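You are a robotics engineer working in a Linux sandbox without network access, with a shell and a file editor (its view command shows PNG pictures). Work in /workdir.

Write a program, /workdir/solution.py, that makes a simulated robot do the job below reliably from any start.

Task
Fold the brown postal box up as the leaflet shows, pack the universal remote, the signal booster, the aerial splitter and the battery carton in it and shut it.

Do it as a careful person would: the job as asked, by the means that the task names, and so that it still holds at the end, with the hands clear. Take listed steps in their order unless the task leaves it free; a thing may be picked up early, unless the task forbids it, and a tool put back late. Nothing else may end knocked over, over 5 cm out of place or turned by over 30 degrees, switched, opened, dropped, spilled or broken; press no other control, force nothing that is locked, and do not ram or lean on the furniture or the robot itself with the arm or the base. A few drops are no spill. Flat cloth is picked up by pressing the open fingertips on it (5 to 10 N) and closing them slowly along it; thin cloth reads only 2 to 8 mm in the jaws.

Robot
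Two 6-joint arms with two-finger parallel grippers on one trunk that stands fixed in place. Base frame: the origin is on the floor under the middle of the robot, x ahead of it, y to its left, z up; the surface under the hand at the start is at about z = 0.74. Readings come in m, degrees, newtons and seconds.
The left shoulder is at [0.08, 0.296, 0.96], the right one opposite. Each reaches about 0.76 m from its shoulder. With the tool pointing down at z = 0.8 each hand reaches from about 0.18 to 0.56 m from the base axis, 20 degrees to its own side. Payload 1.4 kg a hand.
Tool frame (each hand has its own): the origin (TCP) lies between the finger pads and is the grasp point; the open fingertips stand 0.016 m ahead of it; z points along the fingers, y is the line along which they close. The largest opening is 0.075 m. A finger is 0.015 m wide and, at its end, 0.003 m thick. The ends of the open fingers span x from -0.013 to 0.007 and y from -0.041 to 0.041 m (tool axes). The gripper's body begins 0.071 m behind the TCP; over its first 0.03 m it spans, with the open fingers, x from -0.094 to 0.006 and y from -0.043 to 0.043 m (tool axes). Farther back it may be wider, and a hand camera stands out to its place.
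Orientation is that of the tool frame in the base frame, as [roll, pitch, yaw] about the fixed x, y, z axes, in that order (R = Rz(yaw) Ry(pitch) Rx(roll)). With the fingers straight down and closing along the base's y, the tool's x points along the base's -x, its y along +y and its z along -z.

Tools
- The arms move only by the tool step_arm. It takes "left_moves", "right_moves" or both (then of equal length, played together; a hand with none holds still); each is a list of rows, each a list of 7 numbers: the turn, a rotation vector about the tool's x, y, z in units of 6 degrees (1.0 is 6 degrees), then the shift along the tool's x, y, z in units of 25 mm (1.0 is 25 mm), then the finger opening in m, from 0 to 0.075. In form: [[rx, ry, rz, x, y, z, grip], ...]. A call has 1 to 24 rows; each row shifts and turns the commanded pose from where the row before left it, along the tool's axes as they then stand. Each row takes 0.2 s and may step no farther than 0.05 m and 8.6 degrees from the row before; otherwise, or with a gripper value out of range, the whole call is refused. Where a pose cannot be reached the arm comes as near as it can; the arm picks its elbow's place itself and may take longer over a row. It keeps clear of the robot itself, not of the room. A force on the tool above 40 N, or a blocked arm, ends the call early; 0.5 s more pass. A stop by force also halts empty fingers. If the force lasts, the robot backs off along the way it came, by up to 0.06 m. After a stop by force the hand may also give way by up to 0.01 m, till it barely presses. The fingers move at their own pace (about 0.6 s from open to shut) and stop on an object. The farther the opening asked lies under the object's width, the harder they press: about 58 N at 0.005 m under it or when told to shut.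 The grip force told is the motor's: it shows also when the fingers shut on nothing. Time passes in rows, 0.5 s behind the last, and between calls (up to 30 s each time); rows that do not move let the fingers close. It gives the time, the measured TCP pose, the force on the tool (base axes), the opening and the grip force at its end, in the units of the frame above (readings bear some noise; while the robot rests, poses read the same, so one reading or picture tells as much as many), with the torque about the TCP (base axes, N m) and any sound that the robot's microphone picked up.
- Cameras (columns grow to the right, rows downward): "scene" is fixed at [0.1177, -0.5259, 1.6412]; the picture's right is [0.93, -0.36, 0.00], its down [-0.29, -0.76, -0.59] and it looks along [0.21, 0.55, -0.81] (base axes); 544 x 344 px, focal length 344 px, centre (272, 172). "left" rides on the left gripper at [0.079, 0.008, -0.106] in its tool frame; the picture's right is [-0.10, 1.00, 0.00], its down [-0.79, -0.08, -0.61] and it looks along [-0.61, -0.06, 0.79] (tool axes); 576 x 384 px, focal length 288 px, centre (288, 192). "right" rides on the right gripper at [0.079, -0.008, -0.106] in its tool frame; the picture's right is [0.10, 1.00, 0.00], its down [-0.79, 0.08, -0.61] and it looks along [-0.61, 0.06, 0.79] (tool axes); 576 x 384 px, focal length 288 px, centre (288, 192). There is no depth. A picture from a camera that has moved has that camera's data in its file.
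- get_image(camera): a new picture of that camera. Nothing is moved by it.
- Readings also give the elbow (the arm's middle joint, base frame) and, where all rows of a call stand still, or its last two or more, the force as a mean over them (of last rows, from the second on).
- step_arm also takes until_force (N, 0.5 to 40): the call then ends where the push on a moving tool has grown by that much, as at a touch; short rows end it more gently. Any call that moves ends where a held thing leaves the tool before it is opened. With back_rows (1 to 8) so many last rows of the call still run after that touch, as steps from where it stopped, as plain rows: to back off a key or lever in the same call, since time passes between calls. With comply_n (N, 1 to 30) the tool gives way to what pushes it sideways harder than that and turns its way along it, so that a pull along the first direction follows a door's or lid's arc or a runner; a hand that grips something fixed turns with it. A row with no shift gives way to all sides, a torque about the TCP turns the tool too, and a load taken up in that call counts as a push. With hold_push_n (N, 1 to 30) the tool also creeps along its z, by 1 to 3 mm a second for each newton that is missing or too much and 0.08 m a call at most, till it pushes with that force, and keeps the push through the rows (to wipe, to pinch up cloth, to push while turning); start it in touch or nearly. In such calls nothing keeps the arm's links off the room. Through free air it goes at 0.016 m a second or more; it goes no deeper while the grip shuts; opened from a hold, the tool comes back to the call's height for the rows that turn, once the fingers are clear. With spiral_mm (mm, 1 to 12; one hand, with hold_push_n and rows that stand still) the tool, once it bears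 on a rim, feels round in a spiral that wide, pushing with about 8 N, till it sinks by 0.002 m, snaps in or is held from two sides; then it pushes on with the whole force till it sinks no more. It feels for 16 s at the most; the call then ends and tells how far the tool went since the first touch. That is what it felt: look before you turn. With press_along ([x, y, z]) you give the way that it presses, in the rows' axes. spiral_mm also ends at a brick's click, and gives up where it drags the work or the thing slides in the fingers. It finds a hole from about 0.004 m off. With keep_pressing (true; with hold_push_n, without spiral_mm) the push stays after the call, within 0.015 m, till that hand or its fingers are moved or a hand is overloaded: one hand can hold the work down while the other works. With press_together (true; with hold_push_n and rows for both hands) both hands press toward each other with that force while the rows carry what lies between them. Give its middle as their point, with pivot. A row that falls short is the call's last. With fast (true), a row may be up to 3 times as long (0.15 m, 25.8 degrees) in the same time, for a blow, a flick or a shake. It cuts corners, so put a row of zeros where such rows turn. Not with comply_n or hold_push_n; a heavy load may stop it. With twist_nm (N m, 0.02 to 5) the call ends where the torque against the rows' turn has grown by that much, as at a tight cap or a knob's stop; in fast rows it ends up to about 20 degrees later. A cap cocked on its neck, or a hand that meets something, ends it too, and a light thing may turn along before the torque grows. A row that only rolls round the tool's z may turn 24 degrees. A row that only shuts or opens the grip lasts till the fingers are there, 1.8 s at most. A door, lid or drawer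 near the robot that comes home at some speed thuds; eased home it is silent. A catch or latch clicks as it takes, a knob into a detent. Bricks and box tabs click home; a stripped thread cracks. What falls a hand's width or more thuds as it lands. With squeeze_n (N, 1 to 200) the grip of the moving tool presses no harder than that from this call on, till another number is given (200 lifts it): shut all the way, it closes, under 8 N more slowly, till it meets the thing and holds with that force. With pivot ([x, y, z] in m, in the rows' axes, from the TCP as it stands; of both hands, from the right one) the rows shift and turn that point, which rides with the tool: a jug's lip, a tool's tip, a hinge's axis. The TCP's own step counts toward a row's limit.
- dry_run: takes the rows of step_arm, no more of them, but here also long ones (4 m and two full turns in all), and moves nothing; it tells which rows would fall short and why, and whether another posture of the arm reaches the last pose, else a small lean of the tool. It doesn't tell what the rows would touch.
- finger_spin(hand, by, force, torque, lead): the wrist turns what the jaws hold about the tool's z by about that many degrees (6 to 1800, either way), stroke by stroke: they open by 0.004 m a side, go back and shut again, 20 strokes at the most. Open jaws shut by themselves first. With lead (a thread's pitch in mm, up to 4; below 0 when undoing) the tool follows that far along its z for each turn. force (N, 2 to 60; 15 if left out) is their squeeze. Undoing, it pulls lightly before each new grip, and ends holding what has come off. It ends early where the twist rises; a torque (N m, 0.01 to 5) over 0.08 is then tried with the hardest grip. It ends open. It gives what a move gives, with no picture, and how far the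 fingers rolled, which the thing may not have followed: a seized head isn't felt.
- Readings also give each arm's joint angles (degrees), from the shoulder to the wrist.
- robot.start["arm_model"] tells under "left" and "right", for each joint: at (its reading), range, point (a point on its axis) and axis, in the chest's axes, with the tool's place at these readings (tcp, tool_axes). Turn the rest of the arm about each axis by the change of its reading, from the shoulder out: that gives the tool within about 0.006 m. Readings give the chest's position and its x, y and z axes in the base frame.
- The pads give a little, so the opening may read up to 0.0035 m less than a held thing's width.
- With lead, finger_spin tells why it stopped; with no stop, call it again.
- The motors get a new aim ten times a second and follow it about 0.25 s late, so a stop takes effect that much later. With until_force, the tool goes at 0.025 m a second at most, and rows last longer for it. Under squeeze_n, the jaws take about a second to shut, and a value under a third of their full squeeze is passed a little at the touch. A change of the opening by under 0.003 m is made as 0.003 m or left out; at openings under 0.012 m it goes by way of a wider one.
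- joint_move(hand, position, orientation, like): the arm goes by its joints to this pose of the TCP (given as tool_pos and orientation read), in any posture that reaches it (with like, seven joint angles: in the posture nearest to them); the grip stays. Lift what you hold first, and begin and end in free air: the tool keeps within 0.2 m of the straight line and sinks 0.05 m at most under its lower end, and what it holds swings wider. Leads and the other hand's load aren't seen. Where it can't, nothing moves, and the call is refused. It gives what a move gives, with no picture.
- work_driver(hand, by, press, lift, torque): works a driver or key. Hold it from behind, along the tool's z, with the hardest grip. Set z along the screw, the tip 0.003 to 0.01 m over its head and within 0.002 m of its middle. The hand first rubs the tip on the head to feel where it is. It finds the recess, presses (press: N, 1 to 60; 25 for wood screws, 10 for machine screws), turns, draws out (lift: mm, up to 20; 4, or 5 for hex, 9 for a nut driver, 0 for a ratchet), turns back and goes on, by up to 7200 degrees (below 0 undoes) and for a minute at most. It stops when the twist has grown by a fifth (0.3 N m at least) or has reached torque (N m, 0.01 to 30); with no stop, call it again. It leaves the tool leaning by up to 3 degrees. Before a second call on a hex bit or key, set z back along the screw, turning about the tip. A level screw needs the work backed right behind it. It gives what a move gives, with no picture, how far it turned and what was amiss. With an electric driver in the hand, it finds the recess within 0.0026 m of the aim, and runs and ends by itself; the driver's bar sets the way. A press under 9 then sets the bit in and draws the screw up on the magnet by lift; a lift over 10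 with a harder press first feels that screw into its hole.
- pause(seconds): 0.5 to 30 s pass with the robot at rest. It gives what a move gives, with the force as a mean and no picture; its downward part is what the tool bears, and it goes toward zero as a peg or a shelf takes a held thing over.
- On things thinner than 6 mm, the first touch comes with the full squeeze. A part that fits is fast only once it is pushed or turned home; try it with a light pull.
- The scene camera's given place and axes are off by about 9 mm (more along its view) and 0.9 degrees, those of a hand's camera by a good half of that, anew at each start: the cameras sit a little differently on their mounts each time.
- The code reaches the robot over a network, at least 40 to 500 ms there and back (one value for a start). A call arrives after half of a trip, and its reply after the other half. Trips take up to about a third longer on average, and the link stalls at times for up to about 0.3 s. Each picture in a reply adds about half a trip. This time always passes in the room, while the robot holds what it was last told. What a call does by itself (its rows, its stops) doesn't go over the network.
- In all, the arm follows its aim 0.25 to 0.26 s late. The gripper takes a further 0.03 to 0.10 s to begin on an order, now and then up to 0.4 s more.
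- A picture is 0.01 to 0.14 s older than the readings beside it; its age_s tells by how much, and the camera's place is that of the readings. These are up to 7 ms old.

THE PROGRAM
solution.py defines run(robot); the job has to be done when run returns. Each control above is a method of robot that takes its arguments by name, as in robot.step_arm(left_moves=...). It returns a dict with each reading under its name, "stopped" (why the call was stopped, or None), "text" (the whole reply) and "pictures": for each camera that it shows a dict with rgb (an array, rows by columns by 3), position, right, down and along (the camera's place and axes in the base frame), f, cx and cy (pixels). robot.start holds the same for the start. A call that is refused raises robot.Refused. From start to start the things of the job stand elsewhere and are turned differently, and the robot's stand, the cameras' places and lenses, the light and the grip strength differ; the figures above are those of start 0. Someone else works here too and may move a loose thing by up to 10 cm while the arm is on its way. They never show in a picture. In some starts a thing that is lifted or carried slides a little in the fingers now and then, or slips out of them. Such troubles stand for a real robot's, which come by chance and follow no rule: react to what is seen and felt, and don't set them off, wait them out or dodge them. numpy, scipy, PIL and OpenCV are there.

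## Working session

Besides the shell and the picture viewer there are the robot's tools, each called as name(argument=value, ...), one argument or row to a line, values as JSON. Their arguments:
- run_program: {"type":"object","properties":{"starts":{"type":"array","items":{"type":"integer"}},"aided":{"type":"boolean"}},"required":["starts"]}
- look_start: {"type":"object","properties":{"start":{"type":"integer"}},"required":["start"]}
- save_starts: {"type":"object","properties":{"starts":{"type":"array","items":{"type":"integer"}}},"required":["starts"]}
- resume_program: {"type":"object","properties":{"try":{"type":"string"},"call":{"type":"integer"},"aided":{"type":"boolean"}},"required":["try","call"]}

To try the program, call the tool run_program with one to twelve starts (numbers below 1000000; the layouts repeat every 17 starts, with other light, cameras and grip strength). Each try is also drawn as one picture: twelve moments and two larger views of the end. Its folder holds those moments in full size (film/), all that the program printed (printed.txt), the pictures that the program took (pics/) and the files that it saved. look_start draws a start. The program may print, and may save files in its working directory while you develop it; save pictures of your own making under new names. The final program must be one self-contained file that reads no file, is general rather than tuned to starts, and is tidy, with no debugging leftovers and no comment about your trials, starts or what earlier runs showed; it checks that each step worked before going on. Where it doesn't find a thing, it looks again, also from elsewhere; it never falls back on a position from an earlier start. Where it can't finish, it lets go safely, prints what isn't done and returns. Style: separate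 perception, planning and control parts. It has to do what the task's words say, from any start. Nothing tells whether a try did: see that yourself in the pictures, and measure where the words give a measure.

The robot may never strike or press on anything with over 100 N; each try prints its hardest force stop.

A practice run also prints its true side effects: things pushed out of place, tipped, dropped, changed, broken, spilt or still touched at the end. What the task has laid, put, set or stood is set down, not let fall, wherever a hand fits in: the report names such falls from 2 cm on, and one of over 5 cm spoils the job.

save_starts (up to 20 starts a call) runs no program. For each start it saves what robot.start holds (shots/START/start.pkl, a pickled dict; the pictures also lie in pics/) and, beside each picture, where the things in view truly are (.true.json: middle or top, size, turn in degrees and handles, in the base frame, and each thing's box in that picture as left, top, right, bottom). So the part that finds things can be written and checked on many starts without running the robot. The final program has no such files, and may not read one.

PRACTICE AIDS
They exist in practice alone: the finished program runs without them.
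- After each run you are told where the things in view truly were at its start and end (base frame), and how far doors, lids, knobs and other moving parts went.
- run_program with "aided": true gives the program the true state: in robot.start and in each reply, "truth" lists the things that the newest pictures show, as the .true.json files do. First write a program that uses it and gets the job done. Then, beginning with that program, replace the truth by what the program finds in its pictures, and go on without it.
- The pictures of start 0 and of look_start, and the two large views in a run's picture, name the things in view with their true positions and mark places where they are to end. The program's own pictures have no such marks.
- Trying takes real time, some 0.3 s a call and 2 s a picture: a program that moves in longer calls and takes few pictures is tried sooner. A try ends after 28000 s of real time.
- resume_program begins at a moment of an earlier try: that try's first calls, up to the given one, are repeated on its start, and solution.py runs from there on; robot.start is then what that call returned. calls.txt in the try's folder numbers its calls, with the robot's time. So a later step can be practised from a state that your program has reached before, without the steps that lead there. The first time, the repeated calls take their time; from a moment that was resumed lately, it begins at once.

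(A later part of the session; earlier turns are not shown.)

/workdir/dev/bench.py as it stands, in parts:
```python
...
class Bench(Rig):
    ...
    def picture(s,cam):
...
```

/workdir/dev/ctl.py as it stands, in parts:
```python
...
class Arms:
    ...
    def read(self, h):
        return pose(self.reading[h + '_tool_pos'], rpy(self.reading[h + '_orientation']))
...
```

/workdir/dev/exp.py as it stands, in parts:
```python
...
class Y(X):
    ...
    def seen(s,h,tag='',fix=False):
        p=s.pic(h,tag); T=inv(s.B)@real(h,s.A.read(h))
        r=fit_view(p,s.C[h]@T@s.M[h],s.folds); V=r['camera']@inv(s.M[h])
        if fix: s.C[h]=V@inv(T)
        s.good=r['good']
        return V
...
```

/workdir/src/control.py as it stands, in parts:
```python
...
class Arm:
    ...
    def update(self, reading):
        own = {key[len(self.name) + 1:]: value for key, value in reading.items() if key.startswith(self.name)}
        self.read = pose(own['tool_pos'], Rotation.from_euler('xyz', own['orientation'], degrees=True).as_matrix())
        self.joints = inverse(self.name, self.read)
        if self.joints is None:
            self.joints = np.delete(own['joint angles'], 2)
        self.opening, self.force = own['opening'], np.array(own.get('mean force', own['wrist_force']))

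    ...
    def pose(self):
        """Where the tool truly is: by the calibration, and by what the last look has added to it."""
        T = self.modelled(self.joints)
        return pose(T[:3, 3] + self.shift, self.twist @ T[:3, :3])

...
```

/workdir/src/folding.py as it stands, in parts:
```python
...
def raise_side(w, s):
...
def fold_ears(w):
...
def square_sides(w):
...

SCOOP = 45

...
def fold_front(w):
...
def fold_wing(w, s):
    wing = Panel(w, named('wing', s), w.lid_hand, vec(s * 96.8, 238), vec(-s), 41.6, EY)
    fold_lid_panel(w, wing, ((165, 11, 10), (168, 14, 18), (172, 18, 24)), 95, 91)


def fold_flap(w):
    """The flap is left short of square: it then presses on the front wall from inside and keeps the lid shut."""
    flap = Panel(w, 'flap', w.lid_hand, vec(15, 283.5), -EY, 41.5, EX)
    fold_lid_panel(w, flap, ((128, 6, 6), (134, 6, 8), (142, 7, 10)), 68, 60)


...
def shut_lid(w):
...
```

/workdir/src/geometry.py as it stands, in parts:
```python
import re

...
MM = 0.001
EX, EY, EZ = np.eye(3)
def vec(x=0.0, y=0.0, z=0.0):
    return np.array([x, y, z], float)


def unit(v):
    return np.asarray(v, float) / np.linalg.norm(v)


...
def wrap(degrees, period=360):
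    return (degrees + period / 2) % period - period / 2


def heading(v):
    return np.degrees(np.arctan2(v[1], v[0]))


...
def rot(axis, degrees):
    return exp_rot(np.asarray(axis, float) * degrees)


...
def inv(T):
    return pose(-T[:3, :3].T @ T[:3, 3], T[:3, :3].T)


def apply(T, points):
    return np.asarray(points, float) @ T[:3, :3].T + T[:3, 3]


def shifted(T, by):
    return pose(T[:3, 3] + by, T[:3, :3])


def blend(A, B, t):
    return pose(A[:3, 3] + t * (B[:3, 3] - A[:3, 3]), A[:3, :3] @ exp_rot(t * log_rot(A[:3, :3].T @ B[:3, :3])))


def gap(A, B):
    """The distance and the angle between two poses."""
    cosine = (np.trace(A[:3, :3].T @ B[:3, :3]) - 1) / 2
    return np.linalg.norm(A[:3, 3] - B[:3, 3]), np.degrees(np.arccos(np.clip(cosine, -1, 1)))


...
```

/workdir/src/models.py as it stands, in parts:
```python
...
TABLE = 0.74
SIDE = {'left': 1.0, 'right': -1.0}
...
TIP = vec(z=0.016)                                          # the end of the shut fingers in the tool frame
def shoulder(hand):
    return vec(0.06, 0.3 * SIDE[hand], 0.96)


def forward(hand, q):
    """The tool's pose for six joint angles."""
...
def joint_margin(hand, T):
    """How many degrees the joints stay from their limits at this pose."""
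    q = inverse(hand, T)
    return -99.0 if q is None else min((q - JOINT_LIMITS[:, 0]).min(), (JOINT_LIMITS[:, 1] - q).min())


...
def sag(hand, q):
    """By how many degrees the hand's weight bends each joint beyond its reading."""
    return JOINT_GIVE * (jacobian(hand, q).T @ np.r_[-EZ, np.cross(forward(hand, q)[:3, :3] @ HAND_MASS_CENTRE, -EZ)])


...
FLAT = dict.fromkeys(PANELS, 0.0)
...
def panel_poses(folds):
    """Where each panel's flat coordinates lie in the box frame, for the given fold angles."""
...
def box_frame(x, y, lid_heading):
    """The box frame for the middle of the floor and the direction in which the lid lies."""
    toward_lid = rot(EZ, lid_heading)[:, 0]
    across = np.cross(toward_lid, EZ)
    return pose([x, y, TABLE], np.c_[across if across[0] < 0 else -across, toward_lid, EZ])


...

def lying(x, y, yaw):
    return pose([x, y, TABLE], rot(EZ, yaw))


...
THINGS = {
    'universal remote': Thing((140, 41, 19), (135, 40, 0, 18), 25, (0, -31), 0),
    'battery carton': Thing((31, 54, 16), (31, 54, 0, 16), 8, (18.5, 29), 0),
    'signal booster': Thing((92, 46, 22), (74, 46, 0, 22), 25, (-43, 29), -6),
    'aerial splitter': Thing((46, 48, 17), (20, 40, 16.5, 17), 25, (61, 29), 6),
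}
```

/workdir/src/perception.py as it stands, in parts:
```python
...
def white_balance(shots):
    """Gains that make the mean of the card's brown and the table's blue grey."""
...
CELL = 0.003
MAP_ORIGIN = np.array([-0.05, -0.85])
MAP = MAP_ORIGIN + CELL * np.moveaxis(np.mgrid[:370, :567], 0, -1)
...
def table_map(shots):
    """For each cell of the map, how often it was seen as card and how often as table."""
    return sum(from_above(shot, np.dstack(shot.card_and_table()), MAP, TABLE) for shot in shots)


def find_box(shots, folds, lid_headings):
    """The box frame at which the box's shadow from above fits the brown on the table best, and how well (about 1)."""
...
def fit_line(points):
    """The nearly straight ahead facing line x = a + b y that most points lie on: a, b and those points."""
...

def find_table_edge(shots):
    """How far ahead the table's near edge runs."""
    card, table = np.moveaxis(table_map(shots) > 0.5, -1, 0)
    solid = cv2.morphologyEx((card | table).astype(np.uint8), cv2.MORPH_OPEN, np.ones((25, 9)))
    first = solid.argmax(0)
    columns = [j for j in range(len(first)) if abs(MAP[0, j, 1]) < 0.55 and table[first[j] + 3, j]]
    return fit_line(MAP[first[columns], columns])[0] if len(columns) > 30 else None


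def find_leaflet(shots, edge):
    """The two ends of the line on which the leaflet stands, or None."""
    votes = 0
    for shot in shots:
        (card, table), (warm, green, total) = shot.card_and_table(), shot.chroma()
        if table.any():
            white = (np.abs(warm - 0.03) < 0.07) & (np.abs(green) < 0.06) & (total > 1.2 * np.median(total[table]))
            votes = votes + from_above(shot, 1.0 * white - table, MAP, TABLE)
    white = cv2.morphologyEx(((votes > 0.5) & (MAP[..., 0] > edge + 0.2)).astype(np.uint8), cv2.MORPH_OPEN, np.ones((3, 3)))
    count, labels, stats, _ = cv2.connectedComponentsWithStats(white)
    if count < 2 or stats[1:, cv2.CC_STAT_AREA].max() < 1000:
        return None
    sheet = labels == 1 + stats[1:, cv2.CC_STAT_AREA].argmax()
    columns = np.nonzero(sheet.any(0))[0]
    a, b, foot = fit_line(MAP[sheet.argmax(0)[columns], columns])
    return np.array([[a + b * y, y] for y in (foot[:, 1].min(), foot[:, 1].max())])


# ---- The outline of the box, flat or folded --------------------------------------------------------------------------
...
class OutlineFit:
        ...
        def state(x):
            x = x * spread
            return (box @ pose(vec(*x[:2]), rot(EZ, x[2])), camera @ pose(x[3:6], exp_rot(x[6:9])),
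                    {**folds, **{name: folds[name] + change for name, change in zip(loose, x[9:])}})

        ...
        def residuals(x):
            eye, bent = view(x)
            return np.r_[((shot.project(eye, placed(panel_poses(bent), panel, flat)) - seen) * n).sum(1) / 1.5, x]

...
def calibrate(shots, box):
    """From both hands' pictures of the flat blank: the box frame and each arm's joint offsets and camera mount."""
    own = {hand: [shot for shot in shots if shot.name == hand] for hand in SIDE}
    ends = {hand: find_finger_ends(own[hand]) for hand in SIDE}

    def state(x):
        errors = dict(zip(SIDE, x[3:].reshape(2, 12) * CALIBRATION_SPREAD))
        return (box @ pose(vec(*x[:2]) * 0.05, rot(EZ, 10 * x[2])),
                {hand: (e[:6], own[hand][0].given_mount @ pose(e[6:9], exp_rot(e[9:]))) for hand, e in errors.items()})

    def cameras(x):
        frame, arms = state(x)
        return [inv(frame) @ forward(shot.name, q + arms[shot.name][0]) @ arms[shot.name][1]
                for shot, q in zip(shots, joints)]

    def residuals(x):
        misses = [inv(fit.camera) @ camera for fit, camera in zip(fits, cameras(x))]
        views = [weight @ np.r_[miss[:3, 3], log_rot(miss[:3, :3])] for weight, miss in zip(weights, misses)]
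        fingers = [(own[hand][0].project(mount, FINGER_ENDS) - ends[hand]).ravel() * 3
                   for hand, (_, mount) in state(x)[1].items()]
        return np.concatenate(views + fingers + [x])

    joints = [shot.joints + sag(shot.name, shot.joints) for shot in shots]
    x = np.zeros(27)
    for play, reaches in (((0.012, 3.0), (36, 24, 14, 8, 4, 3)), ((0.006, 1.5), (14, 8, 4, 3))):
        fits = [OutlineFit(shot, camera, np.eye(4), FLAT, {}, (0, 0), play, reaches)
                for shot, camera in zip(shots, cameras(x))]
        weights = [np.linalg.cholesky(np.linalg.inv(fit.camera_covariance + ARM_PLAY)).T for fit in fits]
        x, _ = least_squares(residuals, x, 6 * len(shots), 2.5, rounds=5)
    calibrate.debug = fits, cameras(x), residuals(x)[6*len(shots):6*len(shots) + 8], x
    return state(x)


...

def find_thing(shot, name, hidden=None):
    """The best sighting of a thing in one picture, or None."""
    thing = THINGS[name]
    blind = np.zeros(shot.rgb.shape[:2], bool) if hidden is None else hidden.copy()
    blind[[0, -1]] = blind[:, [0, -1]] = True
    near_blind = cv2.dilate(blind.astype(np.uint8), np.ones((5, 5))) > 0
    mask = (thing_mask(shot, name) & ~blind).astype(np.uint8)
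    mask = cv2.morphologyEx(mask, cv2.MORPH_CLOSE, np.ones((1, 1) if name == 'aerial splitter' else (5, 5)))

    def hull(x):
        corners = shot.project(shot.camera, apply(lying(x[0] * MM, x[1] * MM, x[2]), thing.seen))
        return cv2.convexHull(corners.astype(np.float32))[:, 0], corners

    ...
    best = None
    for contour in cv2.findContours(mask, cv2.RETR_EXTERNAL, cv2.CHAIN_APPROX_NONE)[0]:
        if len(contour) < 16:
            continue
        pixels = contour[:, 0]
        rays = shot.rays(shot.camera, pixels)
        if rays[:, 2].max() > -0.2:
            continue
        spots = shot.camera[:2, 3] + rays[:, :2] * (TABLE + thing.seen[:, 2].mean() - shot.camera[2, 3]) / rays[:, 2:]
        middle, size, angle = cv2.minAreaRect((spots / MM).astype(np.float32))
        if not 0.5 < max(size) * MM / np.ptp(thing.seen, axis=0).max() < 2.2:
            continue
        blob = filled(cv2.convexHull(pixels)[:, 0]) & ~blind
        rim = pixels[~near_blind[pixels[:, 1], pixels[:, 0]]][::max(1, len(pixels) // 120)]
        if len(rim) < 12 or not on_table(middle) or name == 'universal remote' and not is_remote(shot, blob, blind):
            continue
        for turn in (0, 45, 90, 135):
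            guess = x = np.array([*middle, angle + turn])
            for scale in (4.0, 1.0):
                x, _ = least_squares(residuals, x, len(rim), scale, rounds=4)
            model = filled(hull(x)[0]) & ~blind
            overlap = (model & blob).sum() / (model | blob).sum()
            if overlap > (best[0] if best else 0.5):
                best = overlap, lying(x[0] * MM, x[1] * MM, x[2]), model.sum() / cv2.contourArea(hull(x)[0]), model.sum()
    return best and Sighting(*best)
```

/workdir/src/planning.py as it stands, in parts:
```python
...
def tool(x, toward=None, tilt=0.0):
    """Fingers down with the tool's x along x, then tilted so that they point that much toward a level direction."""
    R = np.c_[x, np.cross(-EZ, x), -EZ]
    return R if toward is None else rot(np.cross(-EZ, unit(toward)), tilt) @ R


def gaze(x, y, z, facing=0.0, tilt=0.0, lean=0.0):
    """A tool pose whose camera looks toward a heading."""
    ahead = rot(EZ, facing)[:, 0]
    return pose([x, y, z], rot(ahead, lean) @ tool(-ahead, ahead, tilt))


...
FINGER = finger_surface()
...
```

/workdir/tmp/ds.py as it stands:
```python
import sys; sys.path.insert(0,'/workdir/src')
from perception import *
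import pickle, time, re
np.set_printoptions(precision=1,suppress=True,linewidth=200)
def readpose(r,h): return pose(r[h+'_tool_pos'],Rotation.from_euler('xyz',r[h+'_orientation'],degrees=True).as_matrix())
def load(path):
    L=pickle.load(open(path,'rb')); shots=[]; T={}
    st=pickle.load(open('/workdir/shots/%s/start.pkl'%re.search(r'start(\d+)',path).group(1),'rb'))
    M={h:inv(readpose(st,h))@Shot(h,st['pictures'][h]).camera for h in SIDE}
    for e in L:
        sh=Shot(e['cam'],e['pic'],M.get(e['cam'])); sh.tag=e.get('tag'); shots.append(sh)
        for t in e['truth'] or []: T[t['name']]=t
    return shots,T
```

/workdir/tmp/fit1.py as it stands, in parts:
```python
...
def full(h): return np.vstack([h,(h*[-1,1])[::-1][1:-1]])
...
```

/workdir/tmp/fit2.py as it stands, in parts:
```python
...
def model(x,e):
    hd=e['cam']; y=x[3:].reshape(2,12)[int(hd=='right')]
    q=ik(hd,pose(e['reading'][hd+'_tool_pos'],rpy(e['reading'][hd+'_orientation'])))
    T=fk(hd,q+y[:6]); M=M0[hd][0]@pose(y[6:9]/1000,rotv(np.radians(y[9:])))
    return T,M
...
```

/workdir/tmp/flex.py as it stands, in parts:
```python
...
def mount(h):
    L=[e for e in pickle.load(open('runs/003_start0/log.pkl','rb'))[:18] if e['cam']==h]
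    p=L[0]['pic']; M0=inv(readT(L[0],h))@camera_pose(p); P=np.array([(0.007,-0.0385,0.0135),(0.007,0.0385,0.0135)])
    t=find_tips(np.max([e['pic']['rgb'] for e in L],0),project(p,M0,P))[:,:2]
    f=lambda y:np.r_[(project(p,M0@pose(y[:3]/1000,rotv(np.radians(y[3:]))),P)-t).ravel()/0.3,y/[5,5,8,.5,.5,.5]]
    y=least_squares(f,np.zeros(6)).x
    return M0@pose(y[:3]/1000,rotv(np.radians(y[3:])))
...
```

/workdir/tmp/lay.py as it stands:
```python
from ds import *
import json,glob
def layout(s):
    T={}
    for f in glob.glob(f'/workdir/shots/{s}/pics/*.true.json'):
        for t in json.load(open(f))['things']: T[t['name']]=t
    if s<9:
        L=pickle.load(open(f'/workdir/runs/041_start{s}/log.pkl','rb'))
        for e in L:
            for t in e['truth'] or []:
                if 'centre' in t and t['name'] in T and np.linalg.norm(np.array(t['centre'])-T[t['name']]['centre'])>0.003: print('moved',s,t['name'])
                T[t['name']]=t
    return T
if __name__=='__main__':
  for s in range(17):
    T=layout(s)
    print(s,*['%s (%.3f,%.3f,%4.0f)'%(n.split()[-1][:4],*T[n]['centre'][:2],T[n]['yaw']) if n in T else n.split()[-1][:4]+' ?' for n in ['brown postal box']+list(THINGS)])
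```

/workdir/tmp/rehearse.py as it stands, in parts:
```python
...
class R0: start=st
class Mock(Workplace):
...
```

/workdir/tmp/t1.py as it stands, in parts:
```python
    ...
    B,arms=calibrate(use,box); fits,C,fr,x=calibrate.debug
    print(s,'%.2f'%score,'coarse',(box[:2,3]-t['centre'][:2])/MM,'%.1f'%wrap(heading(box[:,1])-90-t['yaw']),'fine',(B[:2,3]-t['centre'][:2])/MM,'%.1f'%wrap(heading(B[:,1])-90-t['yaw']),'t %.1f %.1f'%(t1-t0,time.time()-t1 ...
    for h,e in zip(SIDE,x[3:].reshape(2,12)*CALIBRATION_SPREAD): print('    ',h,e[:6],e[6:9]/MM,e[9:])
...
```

```bash
cd /workdir/tmp && sed -i 's/^SCOOP = 45/SCOOP = 35/' ../src/folding.py && cat > zone.py <<'EOF'
from rehearse import *
from lay import layout
def boxpts(lo,hi,d=10):
    ax=[np.linspace(a,b,max(2,int((b-a)/d)+1)) for a,b in zip(lo,hi)]
    return np.stack(np.meshgrid(*ax),-1).reshape(-1,3)*MM
BODY=np.vstack([boxpts((-94,-55,-101),(6,55,-71)),boxpts((-80,-35,-170),(-9,35,-101)),boxpts((0,-25,-145),(95,25,-100))])
def hand(op): return np.vstack([BODY]+[(FINGER[::7]+[0,op/2,0])*[1,s,1] for s in (1,-1)])
class M2(Mock):
    def play(s,tracks,**o):
        Mock.play(s,tracks,**o)
        for arm,tr in tracks.items():
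            for T,g in tr: s.pts.append(apply(inv(s.ref)@T,hand(g)))
    def command(s): pass
Arm.command=lambda s,a:a.T
w=M2(R0); w.box=w.ref=box_frame(0.37,0.06,-90); w.front_hand,w.lid_hand=w.arms['left'],w.arms['right']
for n,f in (('far',lambda:raise_side(w,-1)),('near',lambda:raise_side(w,1)),('ears',lambda:fold_ears(w)),('sq',lambda:square_sides(w)),('front',lambda:fold_front(w)),('w+',lambda:fold_wing(w,1)),('w-',lambda:fold_wing(w,-1)),('flap',lambda:fold_flap(w)),('shut',lambda:shut_lid(w))):
    w.rec=[];w.pts=[]; f(); P=np.vstack(w.pts)/MM
    low=P[P[:,2]<30]
    # leaflet: leaning back 35deg
    print(n,'low x',low[:,0].min().round(),low[:,0].max().round(),'y',low[:,1].min().round(),low[:,1].max().round(),' leaflet need',(-P[:,0]-P[:,2]*np.tan(np.radians(30))).max().round(), 'all x', P[:,0].min().round(), P[:,0].max().round())
EOF
python3 zone.py
```

```text
far low x -169.0 17.0 y -39.0 87.0  leaflet need 158.0 all x -194.0 115.0
near low x -26.0 169.0 y -39.0 87.0  leaflet need 56.0 all x -84.0 194.0
ears low x -160.0 160.0 y -137.0 140.0  leaflet need 148.0 all x -186.0 186.0
sq low x -14.0 29.0 y -62.0 -27.0  leaflet need 106.0 all x -157.0 157.0
front low x -28.0 27.0 y -233.0 47.0  leaflet need 58.0 all x -82.0 115.0
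w+ low x -21.0 156.0 y 118.0 252.0  leaflet need 51.0 all x -79.0 182.0
w- low x -156.0 22.0 y 118.0 252.0  leaflet need 146.0 all x -182.0 110.0
flap low x -21.0 22.0 y 118.0 343.0  leaflet need 51.0 all x -79.0 120.0
shut low x -94.0 119.0 y 77.0 388.0  leaflet need 77.0 all x -94.0 150.0
```

```bash
cd /workdir/tmp && cat > gr.py <<'EOF'
from ds import *
from planning import *
from lay import layout
def boxpts(lo,hi): return np.array([(x,y,z) for x in (lo[0],hi[0]) for y in (lo[1],hi[1]) for z in (lo[2],hi[2])])*MM
BODY=np.vstack([boxpts((-94,-50,-101),(6,50,-71)),boxpts((-80,-35,-170),(-9,35,-101)),boxpts((0,-25,-145),(95,25,-100))])
def place(T,name):
    t=T[name]; yaw=t['yaw']+(90 if name in('universal remote','signal booster') else 0)
    if name=='aerial splitter': yaw=t['yaw']+90
    return lying(*t['centre'][:2],yaw)
if __name__=='__main__':
  for s in range(17):
    T=layout(s)
    for n in THINGS:
        P=place(T,n); hand='left' if P[1,3]>0 else 'right'; d=np.linalg.norm((P[:3,3]-shoulder(hand))[:2])
        best=[]
        for ax in (0,180)+((90,270) if n in('aerial splitter','battery carton') else ()):
            for mis in (-25,-12,0,12,25):
                for tilt in range(-10,50,5):
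                    for roll in (-10,0,10):
                      for sh in (0,0.035) if n=='universal remote' else (0,0.01):
                        x=P[:3,:3]@rot(EZ,ax+mis)[:,0]
                        R=rot(x,roll)@tool(x,-x,tilt)
                        G=pose(P[:3,3]+vec(z=0.004)-R@TIP+x*sh,R)
                        if apply(G,BODY)[:,2].min()<TABLE+0.012: continue
                        m=joint_margin(hand,G)
                        if m>3: best.append((abs(mis)+3*abs(roll)+abs(tilt-15)*.3+(ax%180)*.2+sh*200,ax,mis,tilt,roll,sh,round(m)))
        b=min(best) if best else None
        if b is None or b[0]>3.1: print(s,n[:18],'d %.2f'%d,'rel %.0f'%wrap(heading(P[:,0])-heading(P[:3,3]-shoulder(hand)),180),b and b[1:])
EOF
python3 gr.py
```

```text
2 aerial splitter d 0.72 rel -11 None
7 universal remote d 0.60 rel 48 (180, 0, 35, 0, 0, 10)
9 universal remote d 0.65 rel 58 (0, -25, 45, 0, 0, 5)
16 signal booster d 0.61 rel 22 (0, 0, 30, 0, 0, 8)
```

```bash
cd /workdir
cat >> src/planning.py <<'EOF'


# ---- Room on the table -----------------------------------------------------------------------------------------------

class Solid:
    """A box-shaped region, given by its frame and its lowest and highest corner in that frame."""

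    def __init__(self, frame, low, high):
        self.frame, self.low, self.high = frame, np.array(low, float), np.array(high, float)

    def points(self, spacing=0.012):
        axes = [np.linspace(a, b, 2 + int((b - a) / spacing)) for a, b in zip(self.low, self.high)]
        grid = np.stack(np.meshgrid(*axes), -1).reshape(-1, 3)
        return apply(self.frame, grid[((grid == self.low) | (grid == self.high)).any(1)])

    def distance(self, points):
        local = apply(inv(self.frame), points)
        return np.linalg.norm(np.maximum(0, np.maximum(self.low - local, local - self.high)), axis=-1).min()


def clearance(solids, points):
    return min((solid.distance(points) for solid in solids), default=1.0)


def thing_solid(name, place):
    size = THINGS[name].size
    return Solid(place, size * [-0.5, -0.5, 0], size * [0.5, 0.5, 1])


def card_solids(box, folds):
    return [Solid(box @ T, [*PANELS[name][3].min(0), 0], [*PANELS[name][3].max(0), CARD * MM])
            for name, T in panel_poses(folds).items()]


def leaflet_solids(foot):
    """The leaflet, which leans back from its foot, and the room behind it."""
    if foot is None:
        return []
    along = vec(*(foot[1] - foot[0]))
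    frame = pose([*foot[0], TABLE], rot(EZ, heading(along) - 90) @ rot(EY, 30))
    return [Solid(frame, (0, -0.015, 0), (0.25, np.linalg.norm(along) + 0.015, 0.34))]


def work_zone(box):
    """Where the card lies and the hands come low while the box is folded."""
    return [Solid(box, vec(-x, low) * MM, vec(x, high, 30) * MM)
            for x, low, high in ((155, -140, 280), (100, -190, 326), (30, -235, 345))]


def swept_zone(frames):
    return [solid for a, b in zip(frames, frames[1:]) for t in np.linspace(0, 1, 6) for solid in work_zone(blend(a, b, t))]


HAND_BODY = np.vstack([Solid(np.eye(4), vec(*low) * MM, vec(*high) * MM).points(0.02) for low, high in (
    ((-94, -48, -101), (6, 48, -71)), ((-80, -35, -200), (-9, 35, -101)), ((0, -25, -145), (95, 25, -100)))])


def hand_points(T, opening):
    finger = FINGER[::9] + vec(y=opening / 2)
    return apply(T, np.vstack([HAND_BODY, finger, finger * [1, -1, 1]]))


def obstacles(w, but=None):
    things = [thing_solid(name, place) for name, place in w.places.items() if name != but]
    return things + card_solids(w.box, w.folds) + leaflet_solids(w.leaflet)


def in_the_way(w, zone):
    return [name for name, place in w.places.items()
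            if name not in w.packed and clearance(zone, thing_solid(name, place).points()) < 0.018]


def work_places(w):
    """Two places for the box: one where the far side is within reach, and one for all the rest."""
    s = -np.sign(w.box[1, 1])

    def cost(frame, overhang, best):
        corners = np.vstack([solid.points(0.04) for solid in work_zone(frame)])
        return (200 * max(0, w.edge + overhang - frame[0, 3]) + 20 * np.linalg.norm(frame[:2, 3] * [1, s] - best)
                + 400 * max(0, 0.015 - clearance(leaflet_solids(w.leaflet), corners)) + len(in_the_way(w, work_zone(frame))))

    far = [box_frame(x, s * y, -90 * s) for y in (0.05, 0.07, 0.09, 0.11) for x in np.arange(0.32, 0.332 + y / 2, 0.01)]
    near = [box_frame(x, s * y, -90 * s) for y in (0, 0.015, 0.03, 0.045) for x in np.arange(0.385, 0.42, 0.01)]
    return min(far, key=lambda frame: cost(frame, 0.05, (0.34, 0.06))), min(near, key=lambda frame: cost(frame, 0.1, (0.395, 0.025)))


# ---- Grasps ----------------------------------------------------------------------------------------------------------

PACKING_TILTS = (15, 20, 10, 25)
ALL_TILTS = PACKING_TILTS + (0, -10, 30, 35)


class Grasp:
    """A way to take a thing: the arm, which way round, how far askew and tilted, and how wide the jaws stand."""

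    def __init__(self, arm, turn, askew, tilt, opening):
        self.arm, self.turn, self.askew, self.tilt, self.opening = arm, turn, askew, tilt, opening

    def at(self, place, back=0.0):
        x = place[:3, :3] @ rot(EZ, self.turn + self.askew)[:, 0]
        R = tool(x, -x, self.tilt)
        return pose(place[:3, 3] + vec(z=0.004 + back) - R @ TIP, R)


def plan_grasp(w, name, place, tilts):
    """The least awkward grasp that is within reach and clear of all else, or None."""
    solids, best = obstacles(w, name), (np.inf, None)
    width = THINGS[name].size[1]
    for arm, turn, askew, tilt, opening in product(w.arms.values(), (0, 180), (0, -10, 10, -20, 20), tilts, (OPEN, width + 0.014)):
        cost = abs(askew) + abs(tilt - 15) / 3 + 10 * (opening < OPEN) + 30 * abs(place[1, 3] - shoulder(arm.name)[1])
        if cost >= best[0] or askew and opening < OPEN:
            continue
        grasp = Grasp(arm, turn, askew, tilt, opening)
        margin = min(joint_margin(arm.name, grasp.at(place, back)) for back in (0, 0.07))
        if margin > 6 and clearance(solids, hand_points(grasp.at(place), opening)[:]) > 0.006:
            best = min(best, (cost + max(0, 20 - margin), grasp), key=lambda option: option[0])
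    return best[1]


def parking_place(w, name, grasp, zone):
    """The nearest free place on the table from which the same hand can pack the thing, or None."""
    s, here = SIDE[grasp.arm.name], w.places[name][:2, 3]
    others = [thing_solid(other, place) for other, place in w.places.items() if other != name]
    spots = sorted(product(np.arange(0.24, 0.55, 0.02), s * np.arange(0.24, 0.63, 0.02)), key=lambda p: np.linalg.norm(p - here))
    for x, y in spots:
        place = lying(x, y, 180 - grasp.turn)
        points = thing_solid(name, place).points(0.02)
        cells = np.round((points[:, :2] - MAP_ORIGIN) / CELL).astype(int)
        if (w.table[cells[:, 0], cells[:, 1]].all() and clearance(zone, points) > 0.032
                and clearance(others + leaflet_solids(w.leaflet), points) > 0.045
                and all(joint_margin(grasp.arm.name, Grasp(None, grasp.turn, 0, tilt, 0).at(place)) > 12 for tilt in (15, grasp.tilt))):
            return place
    return None
EOF
sed -i 's/^import re$/import re\nfrom itertools import product/' src/geometry.py
cd tmp && cat > t9.py <<'EOF'
from ds import *
from planning import *
from lay import layout
from gr import place
cal=pickle.load(open('cal.pkl','rb'))
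class A:
    def __init__(s,n): s.name=n
class W: pass
import cv2
tiles=[]
for s in range(17):
    T=layout(s); w=W(); w.arms={n:A(n) for n in SIDE}; t=T['brown postal box']
    w.box=box_frame(*t['centre'][:2],t['yaw']+90); w.folds=dict(FLAT); w.packed=[]
    w.places={n:place(T,n) for n in THINGS}
    if s<9:
        shots=cal[s][0]; use=[x for x in shots if x.name!='scene']; w.edge=find_table_edge(use); w.leaflet=find_leaflet(use,w.edge)
    else: w.edge=t['centre'][0]-.2; w.leaflet=None
    w.table=MAP[...,0]>w.edge+.02
    t0=time.time(); far,near=work_places(w); zone=swept_zone([w.box,far,near]); way=in_the_way(w,zone); t1=time.time()
    im=np.full((300,480,3),255,np.uint8)
    def px(p): p=np.atleast_2d(p); return np.c_[240-p[:,1]*350,300-(p[:,0]-.05)*350].astype(np.int32)
    def draw(sol,c):
        for so in sol:
            l,h=so.low,so.high; cv2.polylines(im,[px(apply(so.frame,[(l[0],l[1],0),(h[0],l[1],0),(h[0],h[1],0),(l[0],h[1],0)]))],True,c)
    draw(card_solids(w.box,FLAT),(150,200,230)); draw(work_zone(far),(200,200,200)); draw(work_zone(near),(0,0,0))
    cv2.line(im,tuple(px([w.edge,.7])[0].tolist()),tuple(px([w.edge,-.7])[0].tolist()),(255,0,0))
    if w.leaflet is not None: cv2.polylines(im,[px(w.leaflet)],False,(0,150,0),2)
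    draw([thing_solid(n,p) for n,p in w.places.items()],(0,0,255))
    out=[]
    for n in way:
        g=plan_grasp(w,n,w.places[n],ALL_TILTS)
        p=g and parking_place(w,n,g,zone)
        out.append((n.split()[-1][:4],g and (g.arm.name[0],g.askew,g.tilt,round(g.opening*1000)),p is not None and (p[:2,3]*100).round().tolist()))
        if p is not None: w.places[n]=p; draw([thing_solid(n,p)],(255,0,255))
    w.box=near; w.folds.update({k:90 for k in FLAT if k not in('floor','back','lid')})
    pk=[]
    for n in THINGS:
        g=plan_grasp(w,n,w.places[n],PACKING_TILTS)
        if not g or g.askew or g.opening<OPEN: 
            g2=plan_grasp(w,n,w.places[n],ALL_TILTS); pk.append((n.split()[-1][:4],g and (g.askew,g.tilt,g.opening),g2 and (g2.askew,g2.tilt)))
    print(s,'far',far[:2,3]*100,'near',near[:2,3]*100,out,'PACK',pk,'t %.1f %.1f'%(t1-t0,time.time()-t1))
    cv2.putText(im,str(s),(5,20),0,.7,(0,0,0)); tiles.append(im)
tiles.append(tiles[0]*0)
cv2.imwrite('plan.png',np.vstack([np.hstack(tiles[i:i+3]) for i in range(0,18,3)]))
EOF
python3 t9.py
```

```text
0 far [34.  9.] near [38.5  3. ] [('spli', ('r', 0, 15, 75), [36.0, -38.0])] PACK [] t 0.0 0.1
1 far [35.  5.] near [39.5  3. ] [] PACK [] t 0.0 0.0
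2 far [35.  5.] near [40.5  0. ] [('cart', ('l', 0, 15, 75), [42.0, 34.0])] PACK [('spli', None, None)] t 0.0 0.2
3 far [34.  5.] near [39.5  3. ] [] PACK [] t 0.0 0.0
4 far [35.  5.] near [39.5  3. ] [('remo', ('l', 0, 15, 75), [50.0, 36.0])] PACK [] t 0.0 0.1
5 far [34.  5.] near [39.5  3. ] [('cart', ('l', 0, 35, 75), [54.0, 50.0]), ('boos', ('r', 0, 15, 75), [34.0, -38.0])] PACK [('spli', (-10, 25, 0.075), (-10, 35))] t 0.0 0.3
6 far [35. 11.] near [39.5  3. ] [('boos', ('r', 0, 15, 75), [40.0, -38.0]), ('spli', ('r', 0, 15, 75), [28.0, -36.0])] PACK [] t 0.0 0.2
7 far [34.  5.] near [39.5  3. ] [('cart', ('l', 0, 15, 75), [42.0, 34.0])] PACK [('remo', None, (-10, 35))] t 0.0 0.1
8 far [34.  5.] near [39.5  3. ] [('cart', ('l', 0, 15, 75), [42.0, 34.0])] PACK [] t 0.0 0.1
9 far [35.  5.] near [40.5  3. ] [] PACK [('remo', None, None)] t 0.0 0.1
10 far [34. -5.] near [38.5 -1.5] [('remo', ('l', 0, 30, 75), [38.0, 42.0]), ('boos', ('r', 0, 15, 75), [52.0, -28.0]), ('spli', ('r', 0, 15, 75), [34.0, -36.0])] PACK [] t 0.0 0.2
11 far [34.  5.] near [39.5  3. ] [] PACK [] t 0.0 0.1
12 far [34.  5.] near [41.5  3. ] [('cart', ('l', 0, 15, 75), [24.0, 30.0]), ('spli', ('r', 0, 15, 75), [30.0, -46.0])] PACK [] t 0.0 0.1
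13 far [34.  5.] near [38.5  3. ] [('remo', ('l', 0, 20, 75), [54.0, 40.0]), ('cart', ('l', 0, 15, 75), [52.0, 30.0]), ('boos', ('r', 0, 15, 60), [52.0, -40.0])] PACK [] t 0.0 0.3
14 far [33.  5.] near [39.5  3. ] [('remo', ('l', 0, 15, 75), [44.0, 34.0]), ('boos', ('r', 0, 15, 75), [46.0, -42.0])] PACK [] t 0.0 0.1
15 far [34.  5.] near [39.5  3. ] [('cart', ('l', 0, 10, 75), [26.0, 34.0]), ('spli', ('r', 0, 15, 75), [42.0, -38.0])] PACK [] t 0.0 0.1
16 far [34.  5.] near [39.5  3. ] [('remo', ('l', 0, 15, 75), [42.0, 34.0]), ('spli', ('r', 0, 15, 75), [52.0, -38.0])] PACK [('boos', None, (0, 35))] t 0.0 0.2
```

View /workdir/tmp/plan.png

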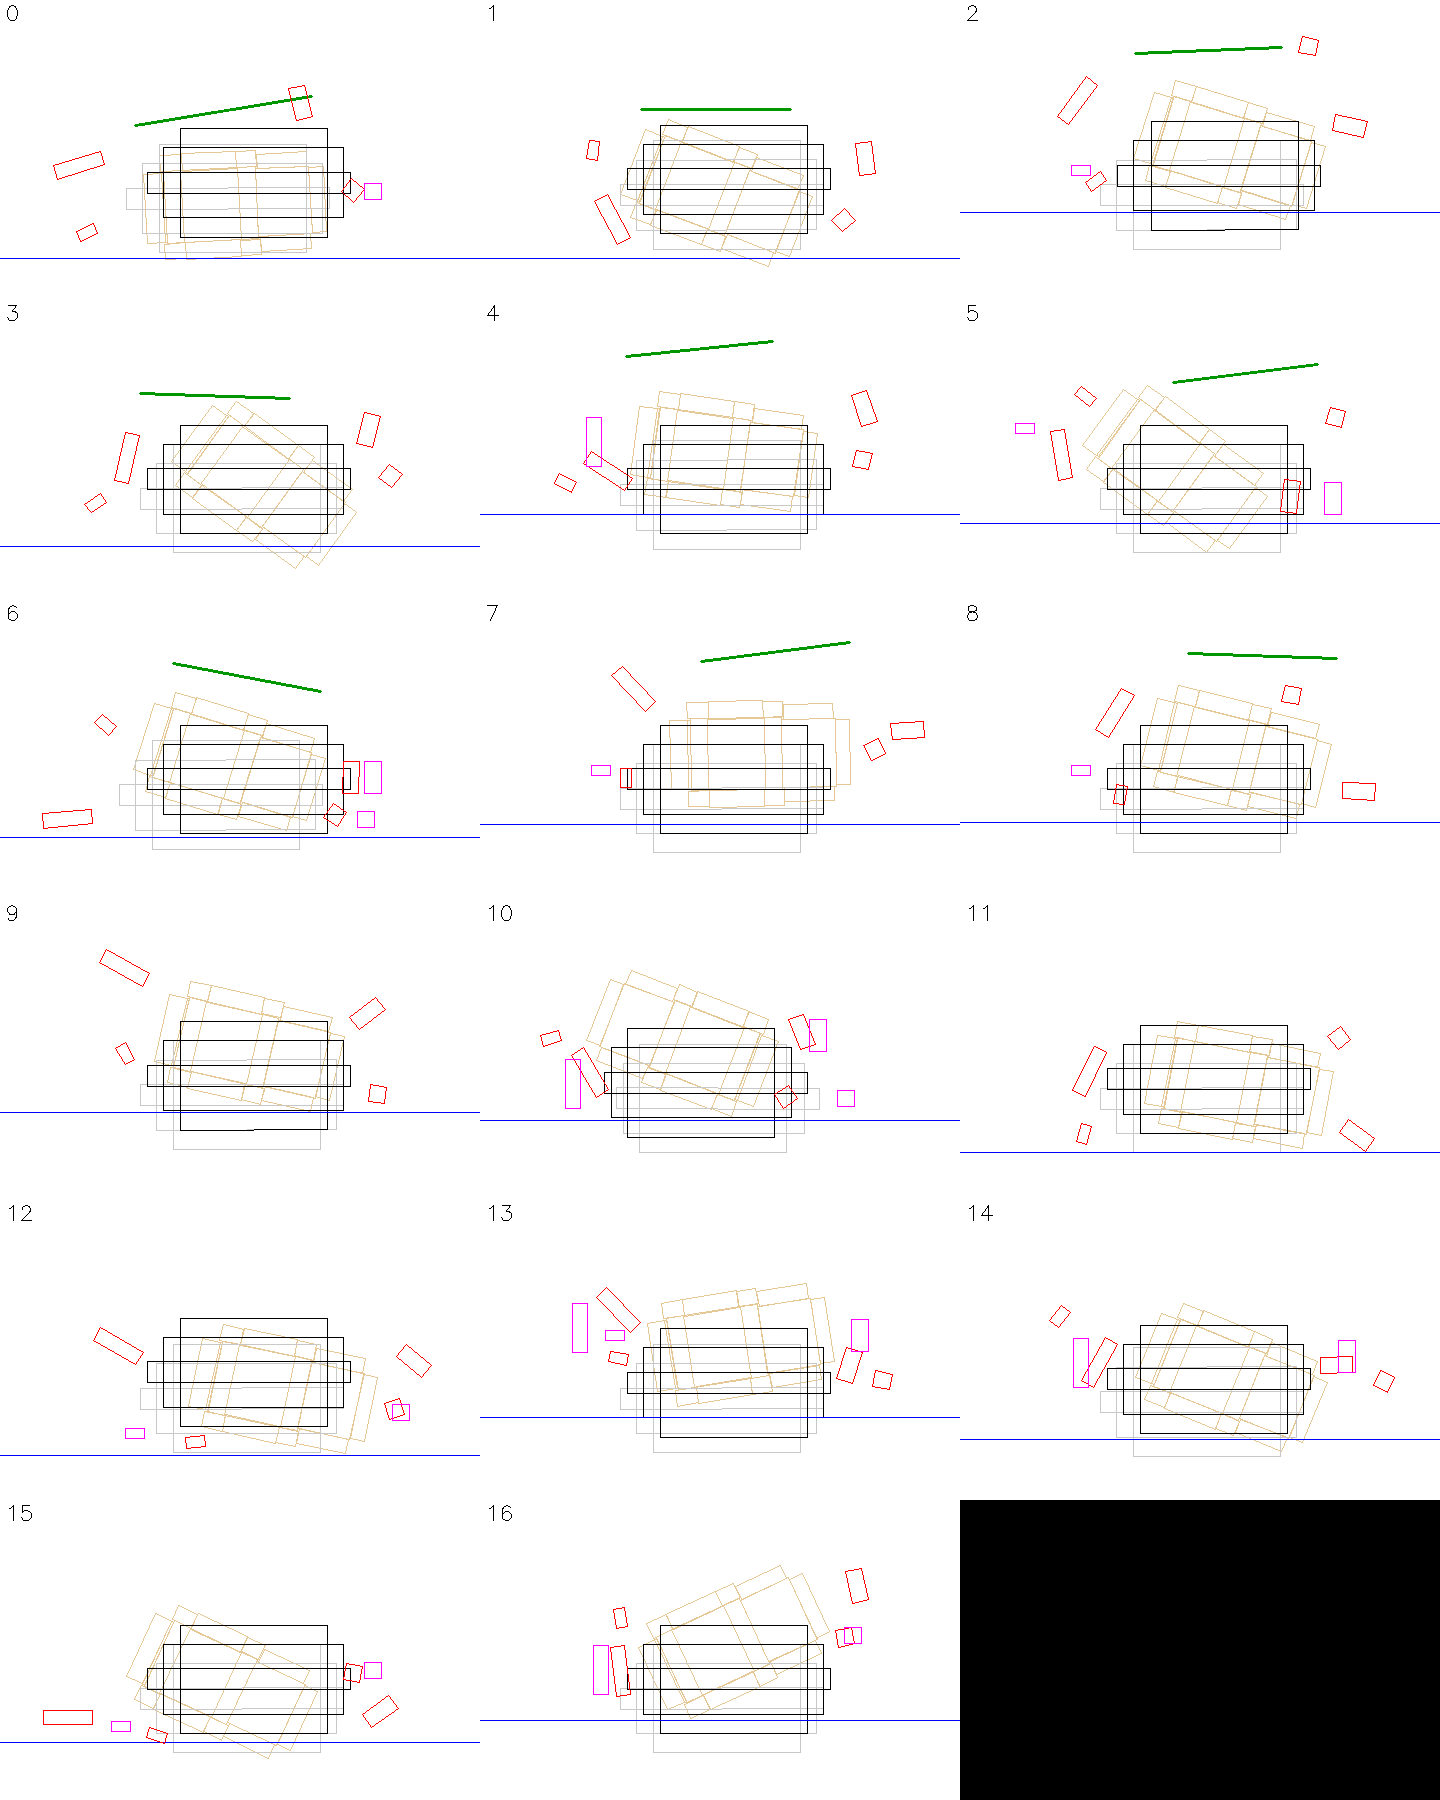

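```bash
cd /workdir && python3 - <<'EOF'
import re
p='src/planning.py'; s=open(p).read()
s=s.replace('''def swept_zone(frames):
    return [solid for a, b in zip(frames, frames[1:]) for t in np.linspace(0, 1, 6) for solid in work_zone(blend(a, b, t))]
''','''def swept_zone(frames):
    """Where the card passes as it slides through these frames, and the work zone at the last one."""
    way = [blend(a, b, t) for a, b in zip(frames, frames[1:]) for t in np.linspace(0, 1, 7)[1:]]
    return [solid for frame in way for solid in card_solids(frame, FLAT)] + work_zone(frames[-1])
''')
s=s.replace('''def in_the_way(w, zone):
    return [name for name, place in w.places.items()
            if name not in w.packed and clearance(zone, thing_solid(name, place).points()) < 0.018]
''','''def in_the_way(w, zone):
    """The things that the zone comes near to, and nearer than the card is now."""
    points = {name: thing_solid(name, place).points() for name, place in w.places.items() if name not in w.packed}
    return [name for name in points
            if clearance(zone, points[name]) < np.clip(clearance(card_solids(w.box, w.folds), points[name]), 0.004, 0.016)]
''')
s=s.replace("opening)[:]) > 0.006","opening)) > 0.006")
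s+='''

def drawn_in(arm, T, radius=0.40):
    """The pose, moved toward the shoulder if it is farther out than where the hand can sweep clear of the leaflet."""
    out = (T[:3, 3] - shoulder(arm.name)) * [1, 1, 0]
    return shifted(T, -unit(out) * max(0, np.linalg.norm(out) - radius))


def viewpoint(arm, place, height=0.13):
    """A pose from which the hand's camera has a place on the table in the upper half of its picture."""
    out = (place[:3, 3] - shoulder(arm.name)) * [1, 1, 0]
    distance = np.linalg.norm(out)
    spot = shoulder(arm.name) + unit(out) * np.clip(distance - 0.08, 0.2, 0.48)
    return gaze(max(spot[0], 0.25), spot[1], TABLE + height, heading(out), np.interp(distance, [0.2, 0.35, 0.7], [-10, 5, 25]))


def plan_fetch(w, arm, name):
    """The poses by which a shut finger draws a thing that is too far off for a grasp toward the shoulder, or None."""
    place, solids = w.places[name], obstacles(w, name)
    out = unit((place[:3, 3] - shoulder(arm.name)) * [1, 1, 0])
    far_edge = (THINGS[name].size[:2] / 2 / np.maximum(np.abs(out @ place[:3, :2]), 1e-6)).min()
    for beyond, height in ((far_edge + 0.022, 0.006), (0, THINGS[name].size[2])):
        for tilt, way in product(range(20, 60, 5), (1, -1)):
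            R = tool(way * SIDE[arm.name] * np.cross(EZ, out), out, tilt)
            T = pose(place[:3, 3] + out * beyond + vec(z=height) - R @ TIP, R)
            if (min(joint_margin(arm.name, shifted(T, by)) for by in (vec(), vec(z=0.04), -0.14 * out)) > 4
                    and clearance(solids, hand_points(T, 0)) > 0.008):
                return T, out
    return None
'''
open(p,'w').write(s)

p='src/perception.py'; s=open(p).read()
s=s.replace('''    a, b, foot = fit_line(MAP[sheet.argmax(0)[columns], columns])
    return np.array([[a + b * y, y] for y in (foot[:, 1].min(), foot[:, 1].max())])
''','''    a, b, foot = fit_line(MAP[sheet.argmax(0)[columns], columns])
    run = max(np.split(foot[:, 1], 1 + np.nonzero(np.diff(foot[:, 1]) > 0.025)[0]), key=len)
    return np.array([[a + b * y, y] for y in (run[0], run[-1])])
''')
s=s.replace('''def find_table_edge(shots):
    """How far ahead the table's near edge runs."""
    card, table = np.moveaxis(table_map(shots) > 0.5, -1, 0)
    solid = cv2.morphologyEx((card | table).astype(np.uint8), cv2.MORPH_OPEN, np.ones((25, 9)))
    first = solid.argmax(0)
    columns = [j for j in range(len(first)) if abs(MAP[0, j, 1]) < 0.55 and table[first[j] + 3, j]]
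    return fit_line(MAP[first[columns], columns])[0] if len(columns) > 30 else None
''','''def find_table(shots):
    """How far ahead the table's near edge runs (None if unseen), and the cells of the map that lie well on its top."""
    card, table = np.moveaxis(table_map(shots) > 0.5, -1, 0)
    solid = cv2.morphologyEx((card | table).astype(np.uint8), cv2.MORPH_OPEN, np.ones((25, 9)))
    first = solid.argmax(0)
    columns = [j for j in range(len(first)) if abs(MAP[0, j, 1]) < 0.55 and table[first[j] + 3, j]]
    if len(columns) < 30:
        return None, None
    edge = fit_line(MAP[first[columns], columns])[0]
    top = cv2.erode(cv2.morphologyEx(solid, cv2.MORPH_CLOSE, np.ones((35, 35))), np.ones((13, 13))) > 0
    return edge, top & (MAP[..., 0] > edge + 0.02)
''')
s=s.replace('''    calibrate.debug = fits, cameras(x), residuals(x)[6*len(shots):6*len(shots) + 8], x
    return state(x)
''','''    agree = [shot.name for shot, fit, camera in zip(shots, fits, cameras(x))
             if fit.support > 40 + 3 * fit.against and gap(fit.camera, camera)[0] < 0.005]
    return (*state(x), min(agree.count(hand) for hand in SIDE))
''')
s=s.replace('''"""From both hands' pictures of the flat blank: the box frame and each arm's joint offsets and camera mount."""''',
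'''"""From both hands' pictures of the flat blank: the box frame, each arm's joint offsets and camera mount, and
    how many pictures agree with that for the hand that has fewer."""''')
s=s.replace("def find_thing(shot, name, hidden=None):\n    \"\"\"The best sighting of a thing in one picture, or None.\"\"\"","def find_thing(shot, name, hidden=None, level=TABLE):\n    \"\"\"The best sighting in one picture of a thing that lies flat at that level, or None.\"\"\"")
s=s.replace("apply(lying(x[0] * MM, x[1] * MM, x[2]), thing.seen)","apply(lying(x[0] * MM, x[1] * MM, x[2], level), thing.seen)")
s=s.replace("(TABLE + thing.seen[:, 2].mean()","(level + thing.seen[:, 2].mean()")
s=s.replace("best = overlap, lying(x[0] * MM, x[1] * MM, x[2]), model.sum()","place = lying(x[0] * MM, x[1] * MM, x[2], level)\n                best = overlap, place, model.sum()")
open(p,'w').write(s)
p='src/models.py'; s=open(p).read()
s=s.replace("def lying(x, y, yaw):\n    return pose([x, y, TABLE], rot(EZ, yaw))","def lying(x, y, yaw, level=TABLE):\n    return pose([x, y, level], rot(EZ, yaw))")
open(p,'w').write(s)
EOF
cd tmp && cat > t1.py <<'EOF'
from ds import *
out={}
for s in range(9):
    shots,T=load(f'/workdir/runs/041_start{s}/log.pkl'); t=T['brown postal box']
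    t0=time.time()
    box,score=find_box(shots[:5],FLAT,range(0,360,4)); t1=time.time()
    for c in ('left','right','scene'):
        own=[x for x in shots if x.name==c]; g=white_balance(own)
        for x in own: x.gains=g
    use=[x for x in shots if x.name!='scene']
    B,arms,n=calibrate(use,box)
    for u in use: u.camera=forward(u.name,u.joints+sag(u.name,u.joints)+arms[u.name][0])@arms[u.name][1]
    e,top=find_table(use)
    print(s,'%.2f'%score,'fine',(B[:2,3]-t['centre'][:2])/MM,'%.1f'%wrap(heading(B[:,1])-90-t['yaw']),'t %.1f %.1f'%(t1-t0,time.time()-t1),'agree',n,len(use),'edge %.3f'%e,find_leaflet(use,e).ravel()*100, 'top y',MAP[top][:,1].min().round(2),MAP[top][:,1].max().round(2))
    out[s]=(shots,T,B,arms)
pickle.dump(out,open('/workdir/tmp/cal.pkl','wb'))
EOF
python3 t1.py; sed -i 's/w.edge=find_table_edge(use)/w.edge=find_table(use)[0]/' t9.py; cat >> t9.py <<'EOF'
EOF
sed -i "s/g2 and (g2.askew,g2.tilt)))/g2 and (g2.askew,g2.tilt),g2 or plan_fetch(w,w.arms['left' if w.places[n][1,3]>0 else 'right'],n) is not None))/" t9.py; python3 t9.py | cut -c1-200
```

```text
0 1.10 fine [-0.5 -1.2] -0.1 t 0.4 7.4 agree 11 22 edge 0.168 [ 61.8 -12.1  54.9  29.9] top y -0.85 0.85
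1 1.00 fine [  2.1 -13.6] -2.2 t 0.4 7.4 agree 11 22 edge 0.167 [ 59.4 -20.2  59.3  22.4] top y -0.85 0.85
2 1.09 fine [-9.6 -8.2] -0.6 t 0.5 6.9 agree 9 20 edge 0.299 [ 77.2 -23.2  75.4  18.5] top y -0.85 0.85
3 0.98 fine [-14.5  -0.5] -0.7 t 0.5 6.9 agree 11 22 edge 0.203 [ 62.7 -14.2  63.9  28.4] top y -0.85 0.85
4 1.16 fine [-2.1 -5.9] -0.9 t 0.4 7.5 agree 10 22 edge 0.293 [ 78.9 -15.1  74.5  26.6] top y -0.85 0.72
5 1.06 fine [ 9.6 -8.8] -2.1 t 0.5 6.7 agree 9 20 edge 0.267 [ 72.2 -33.4  67.1   8. ] top y -0.85 0.85
6 1.06 fine [12.1 -9.6] -0.9 t 0.5 7.6 agree 11 22 edge 0.228 [ 64.7 -22.9  72.7  19.1] top y -0.85 0.85
7 1.18 fine [ 2.2 -1.7] -0.4 t 0.4 6.8 agree 9 20 edge 0.264 [ 78.5 -37.   73.2   5.3] top y -0.85 0.85
8 1.14 fine [ 9.2 -5.1] -1.1 t 0.5 6.8 agree 9 20 edge 0.271 [ 74.  -39.1  75.4   3.2] top y -0.85 0.85
0 far [32.  7.] near [38.5  3. ] [('spli', ('r', 0, 15, 75), [36.0, -38.0])] PACK [] t 0.2 0.2
1 far [35.  5.] near [39.5  3. ] [] PACK [] t 0.2 0.0
2 far [35.  5.] near [40.5  1.5] [] PACK [('spli', None, None, True)] t 0.2 0.1
3 far [34.  5.] near [39.5  3. ] [] PACK [] t 0.2 0.0
4 far [35.  5.] near [39.5  0. ] [('remo', ('l', 0, 15, 75), [42.0, 32.0])] PACK [] t 0.2 0.1
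5 far [34.  5.] near [39.5  3. ] [('boos', ('r', 0, 15, 75), [34.0, -38.0])] PACK [('cart', (10, 25, 0.075), (0, 35), <planning.Grasp object at 0x7ff77797da20>), ('spli', (-10, 25, 0.075), (-10, 35), 
6 far [34. 11.] near [39.5  3. ] [('boos', ('r', 0, 15, 75), [40.0, -38.0]), ('spli', ('r', 0, 15, 75), [28.0, -36.0])] PACK [] t 0.2 0.4
7 far [34.  5.] near [39.5  0. ] [('cart', ('l', 0, 15, 75), [40.0, 30.0])] PACK [('remo', None, (-10, 35), <planning.Grasp object at 0x7ff77797da90>)] t 0.2 0.1
8 far [34.  5.] near [39.5  3. ] [('cart', ('l', 0, 15, 75), [32.0, 32.0])] PACK [] t 0.2 0.2
9 far [35.  5.] near [40.5  3. ] [] PACK [('remo', None, None, True)] t 0.2 0.1
10 far [34. -5.] near [39.5 -1.5] [('remo', ('l', 0, 30, 75), [38.0, 42.0]), ('boos', ('r', 0, 15, 75), [52.0, -28.0]), ('spli', ('r', 0, 15, 75), [32.0, -30.0])] PACK [] t 0.2 0.4
11 far [34.  5.] near [39.5  3. ] [] PACK [] t 0.2 0.1
12 far [34.  5.] near [40.5  3. ] [('cart', ('l', 0, 15, 75), [24.0, 30.0])] PACK [] t 0.2 0.1
13 far [34.  5.] near [38.5  3. ] [] PACK [] t 0.2 0.1
14 far [34.  5.] near [39.5  1.5] [] PACK [] t 0.2 0.1
15 far [34.  5.] near [39.5  3. ] [('cart', ('l', 0, 10, 75), [26.0, 34.0]), ('spli', ('r', 0, 15, 75), [42.0, -38.0])] PACK [] t 0.2 0.3
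16 far [34.  5.] near [39.5  3. ] [('remo', ('l', 0, 15, 75), [42.0, 32.0])] PACK [('boos', None, (0, 35), <planning.Grasp object at 0x7ff77797d940>)] t 0.2 0.2
```

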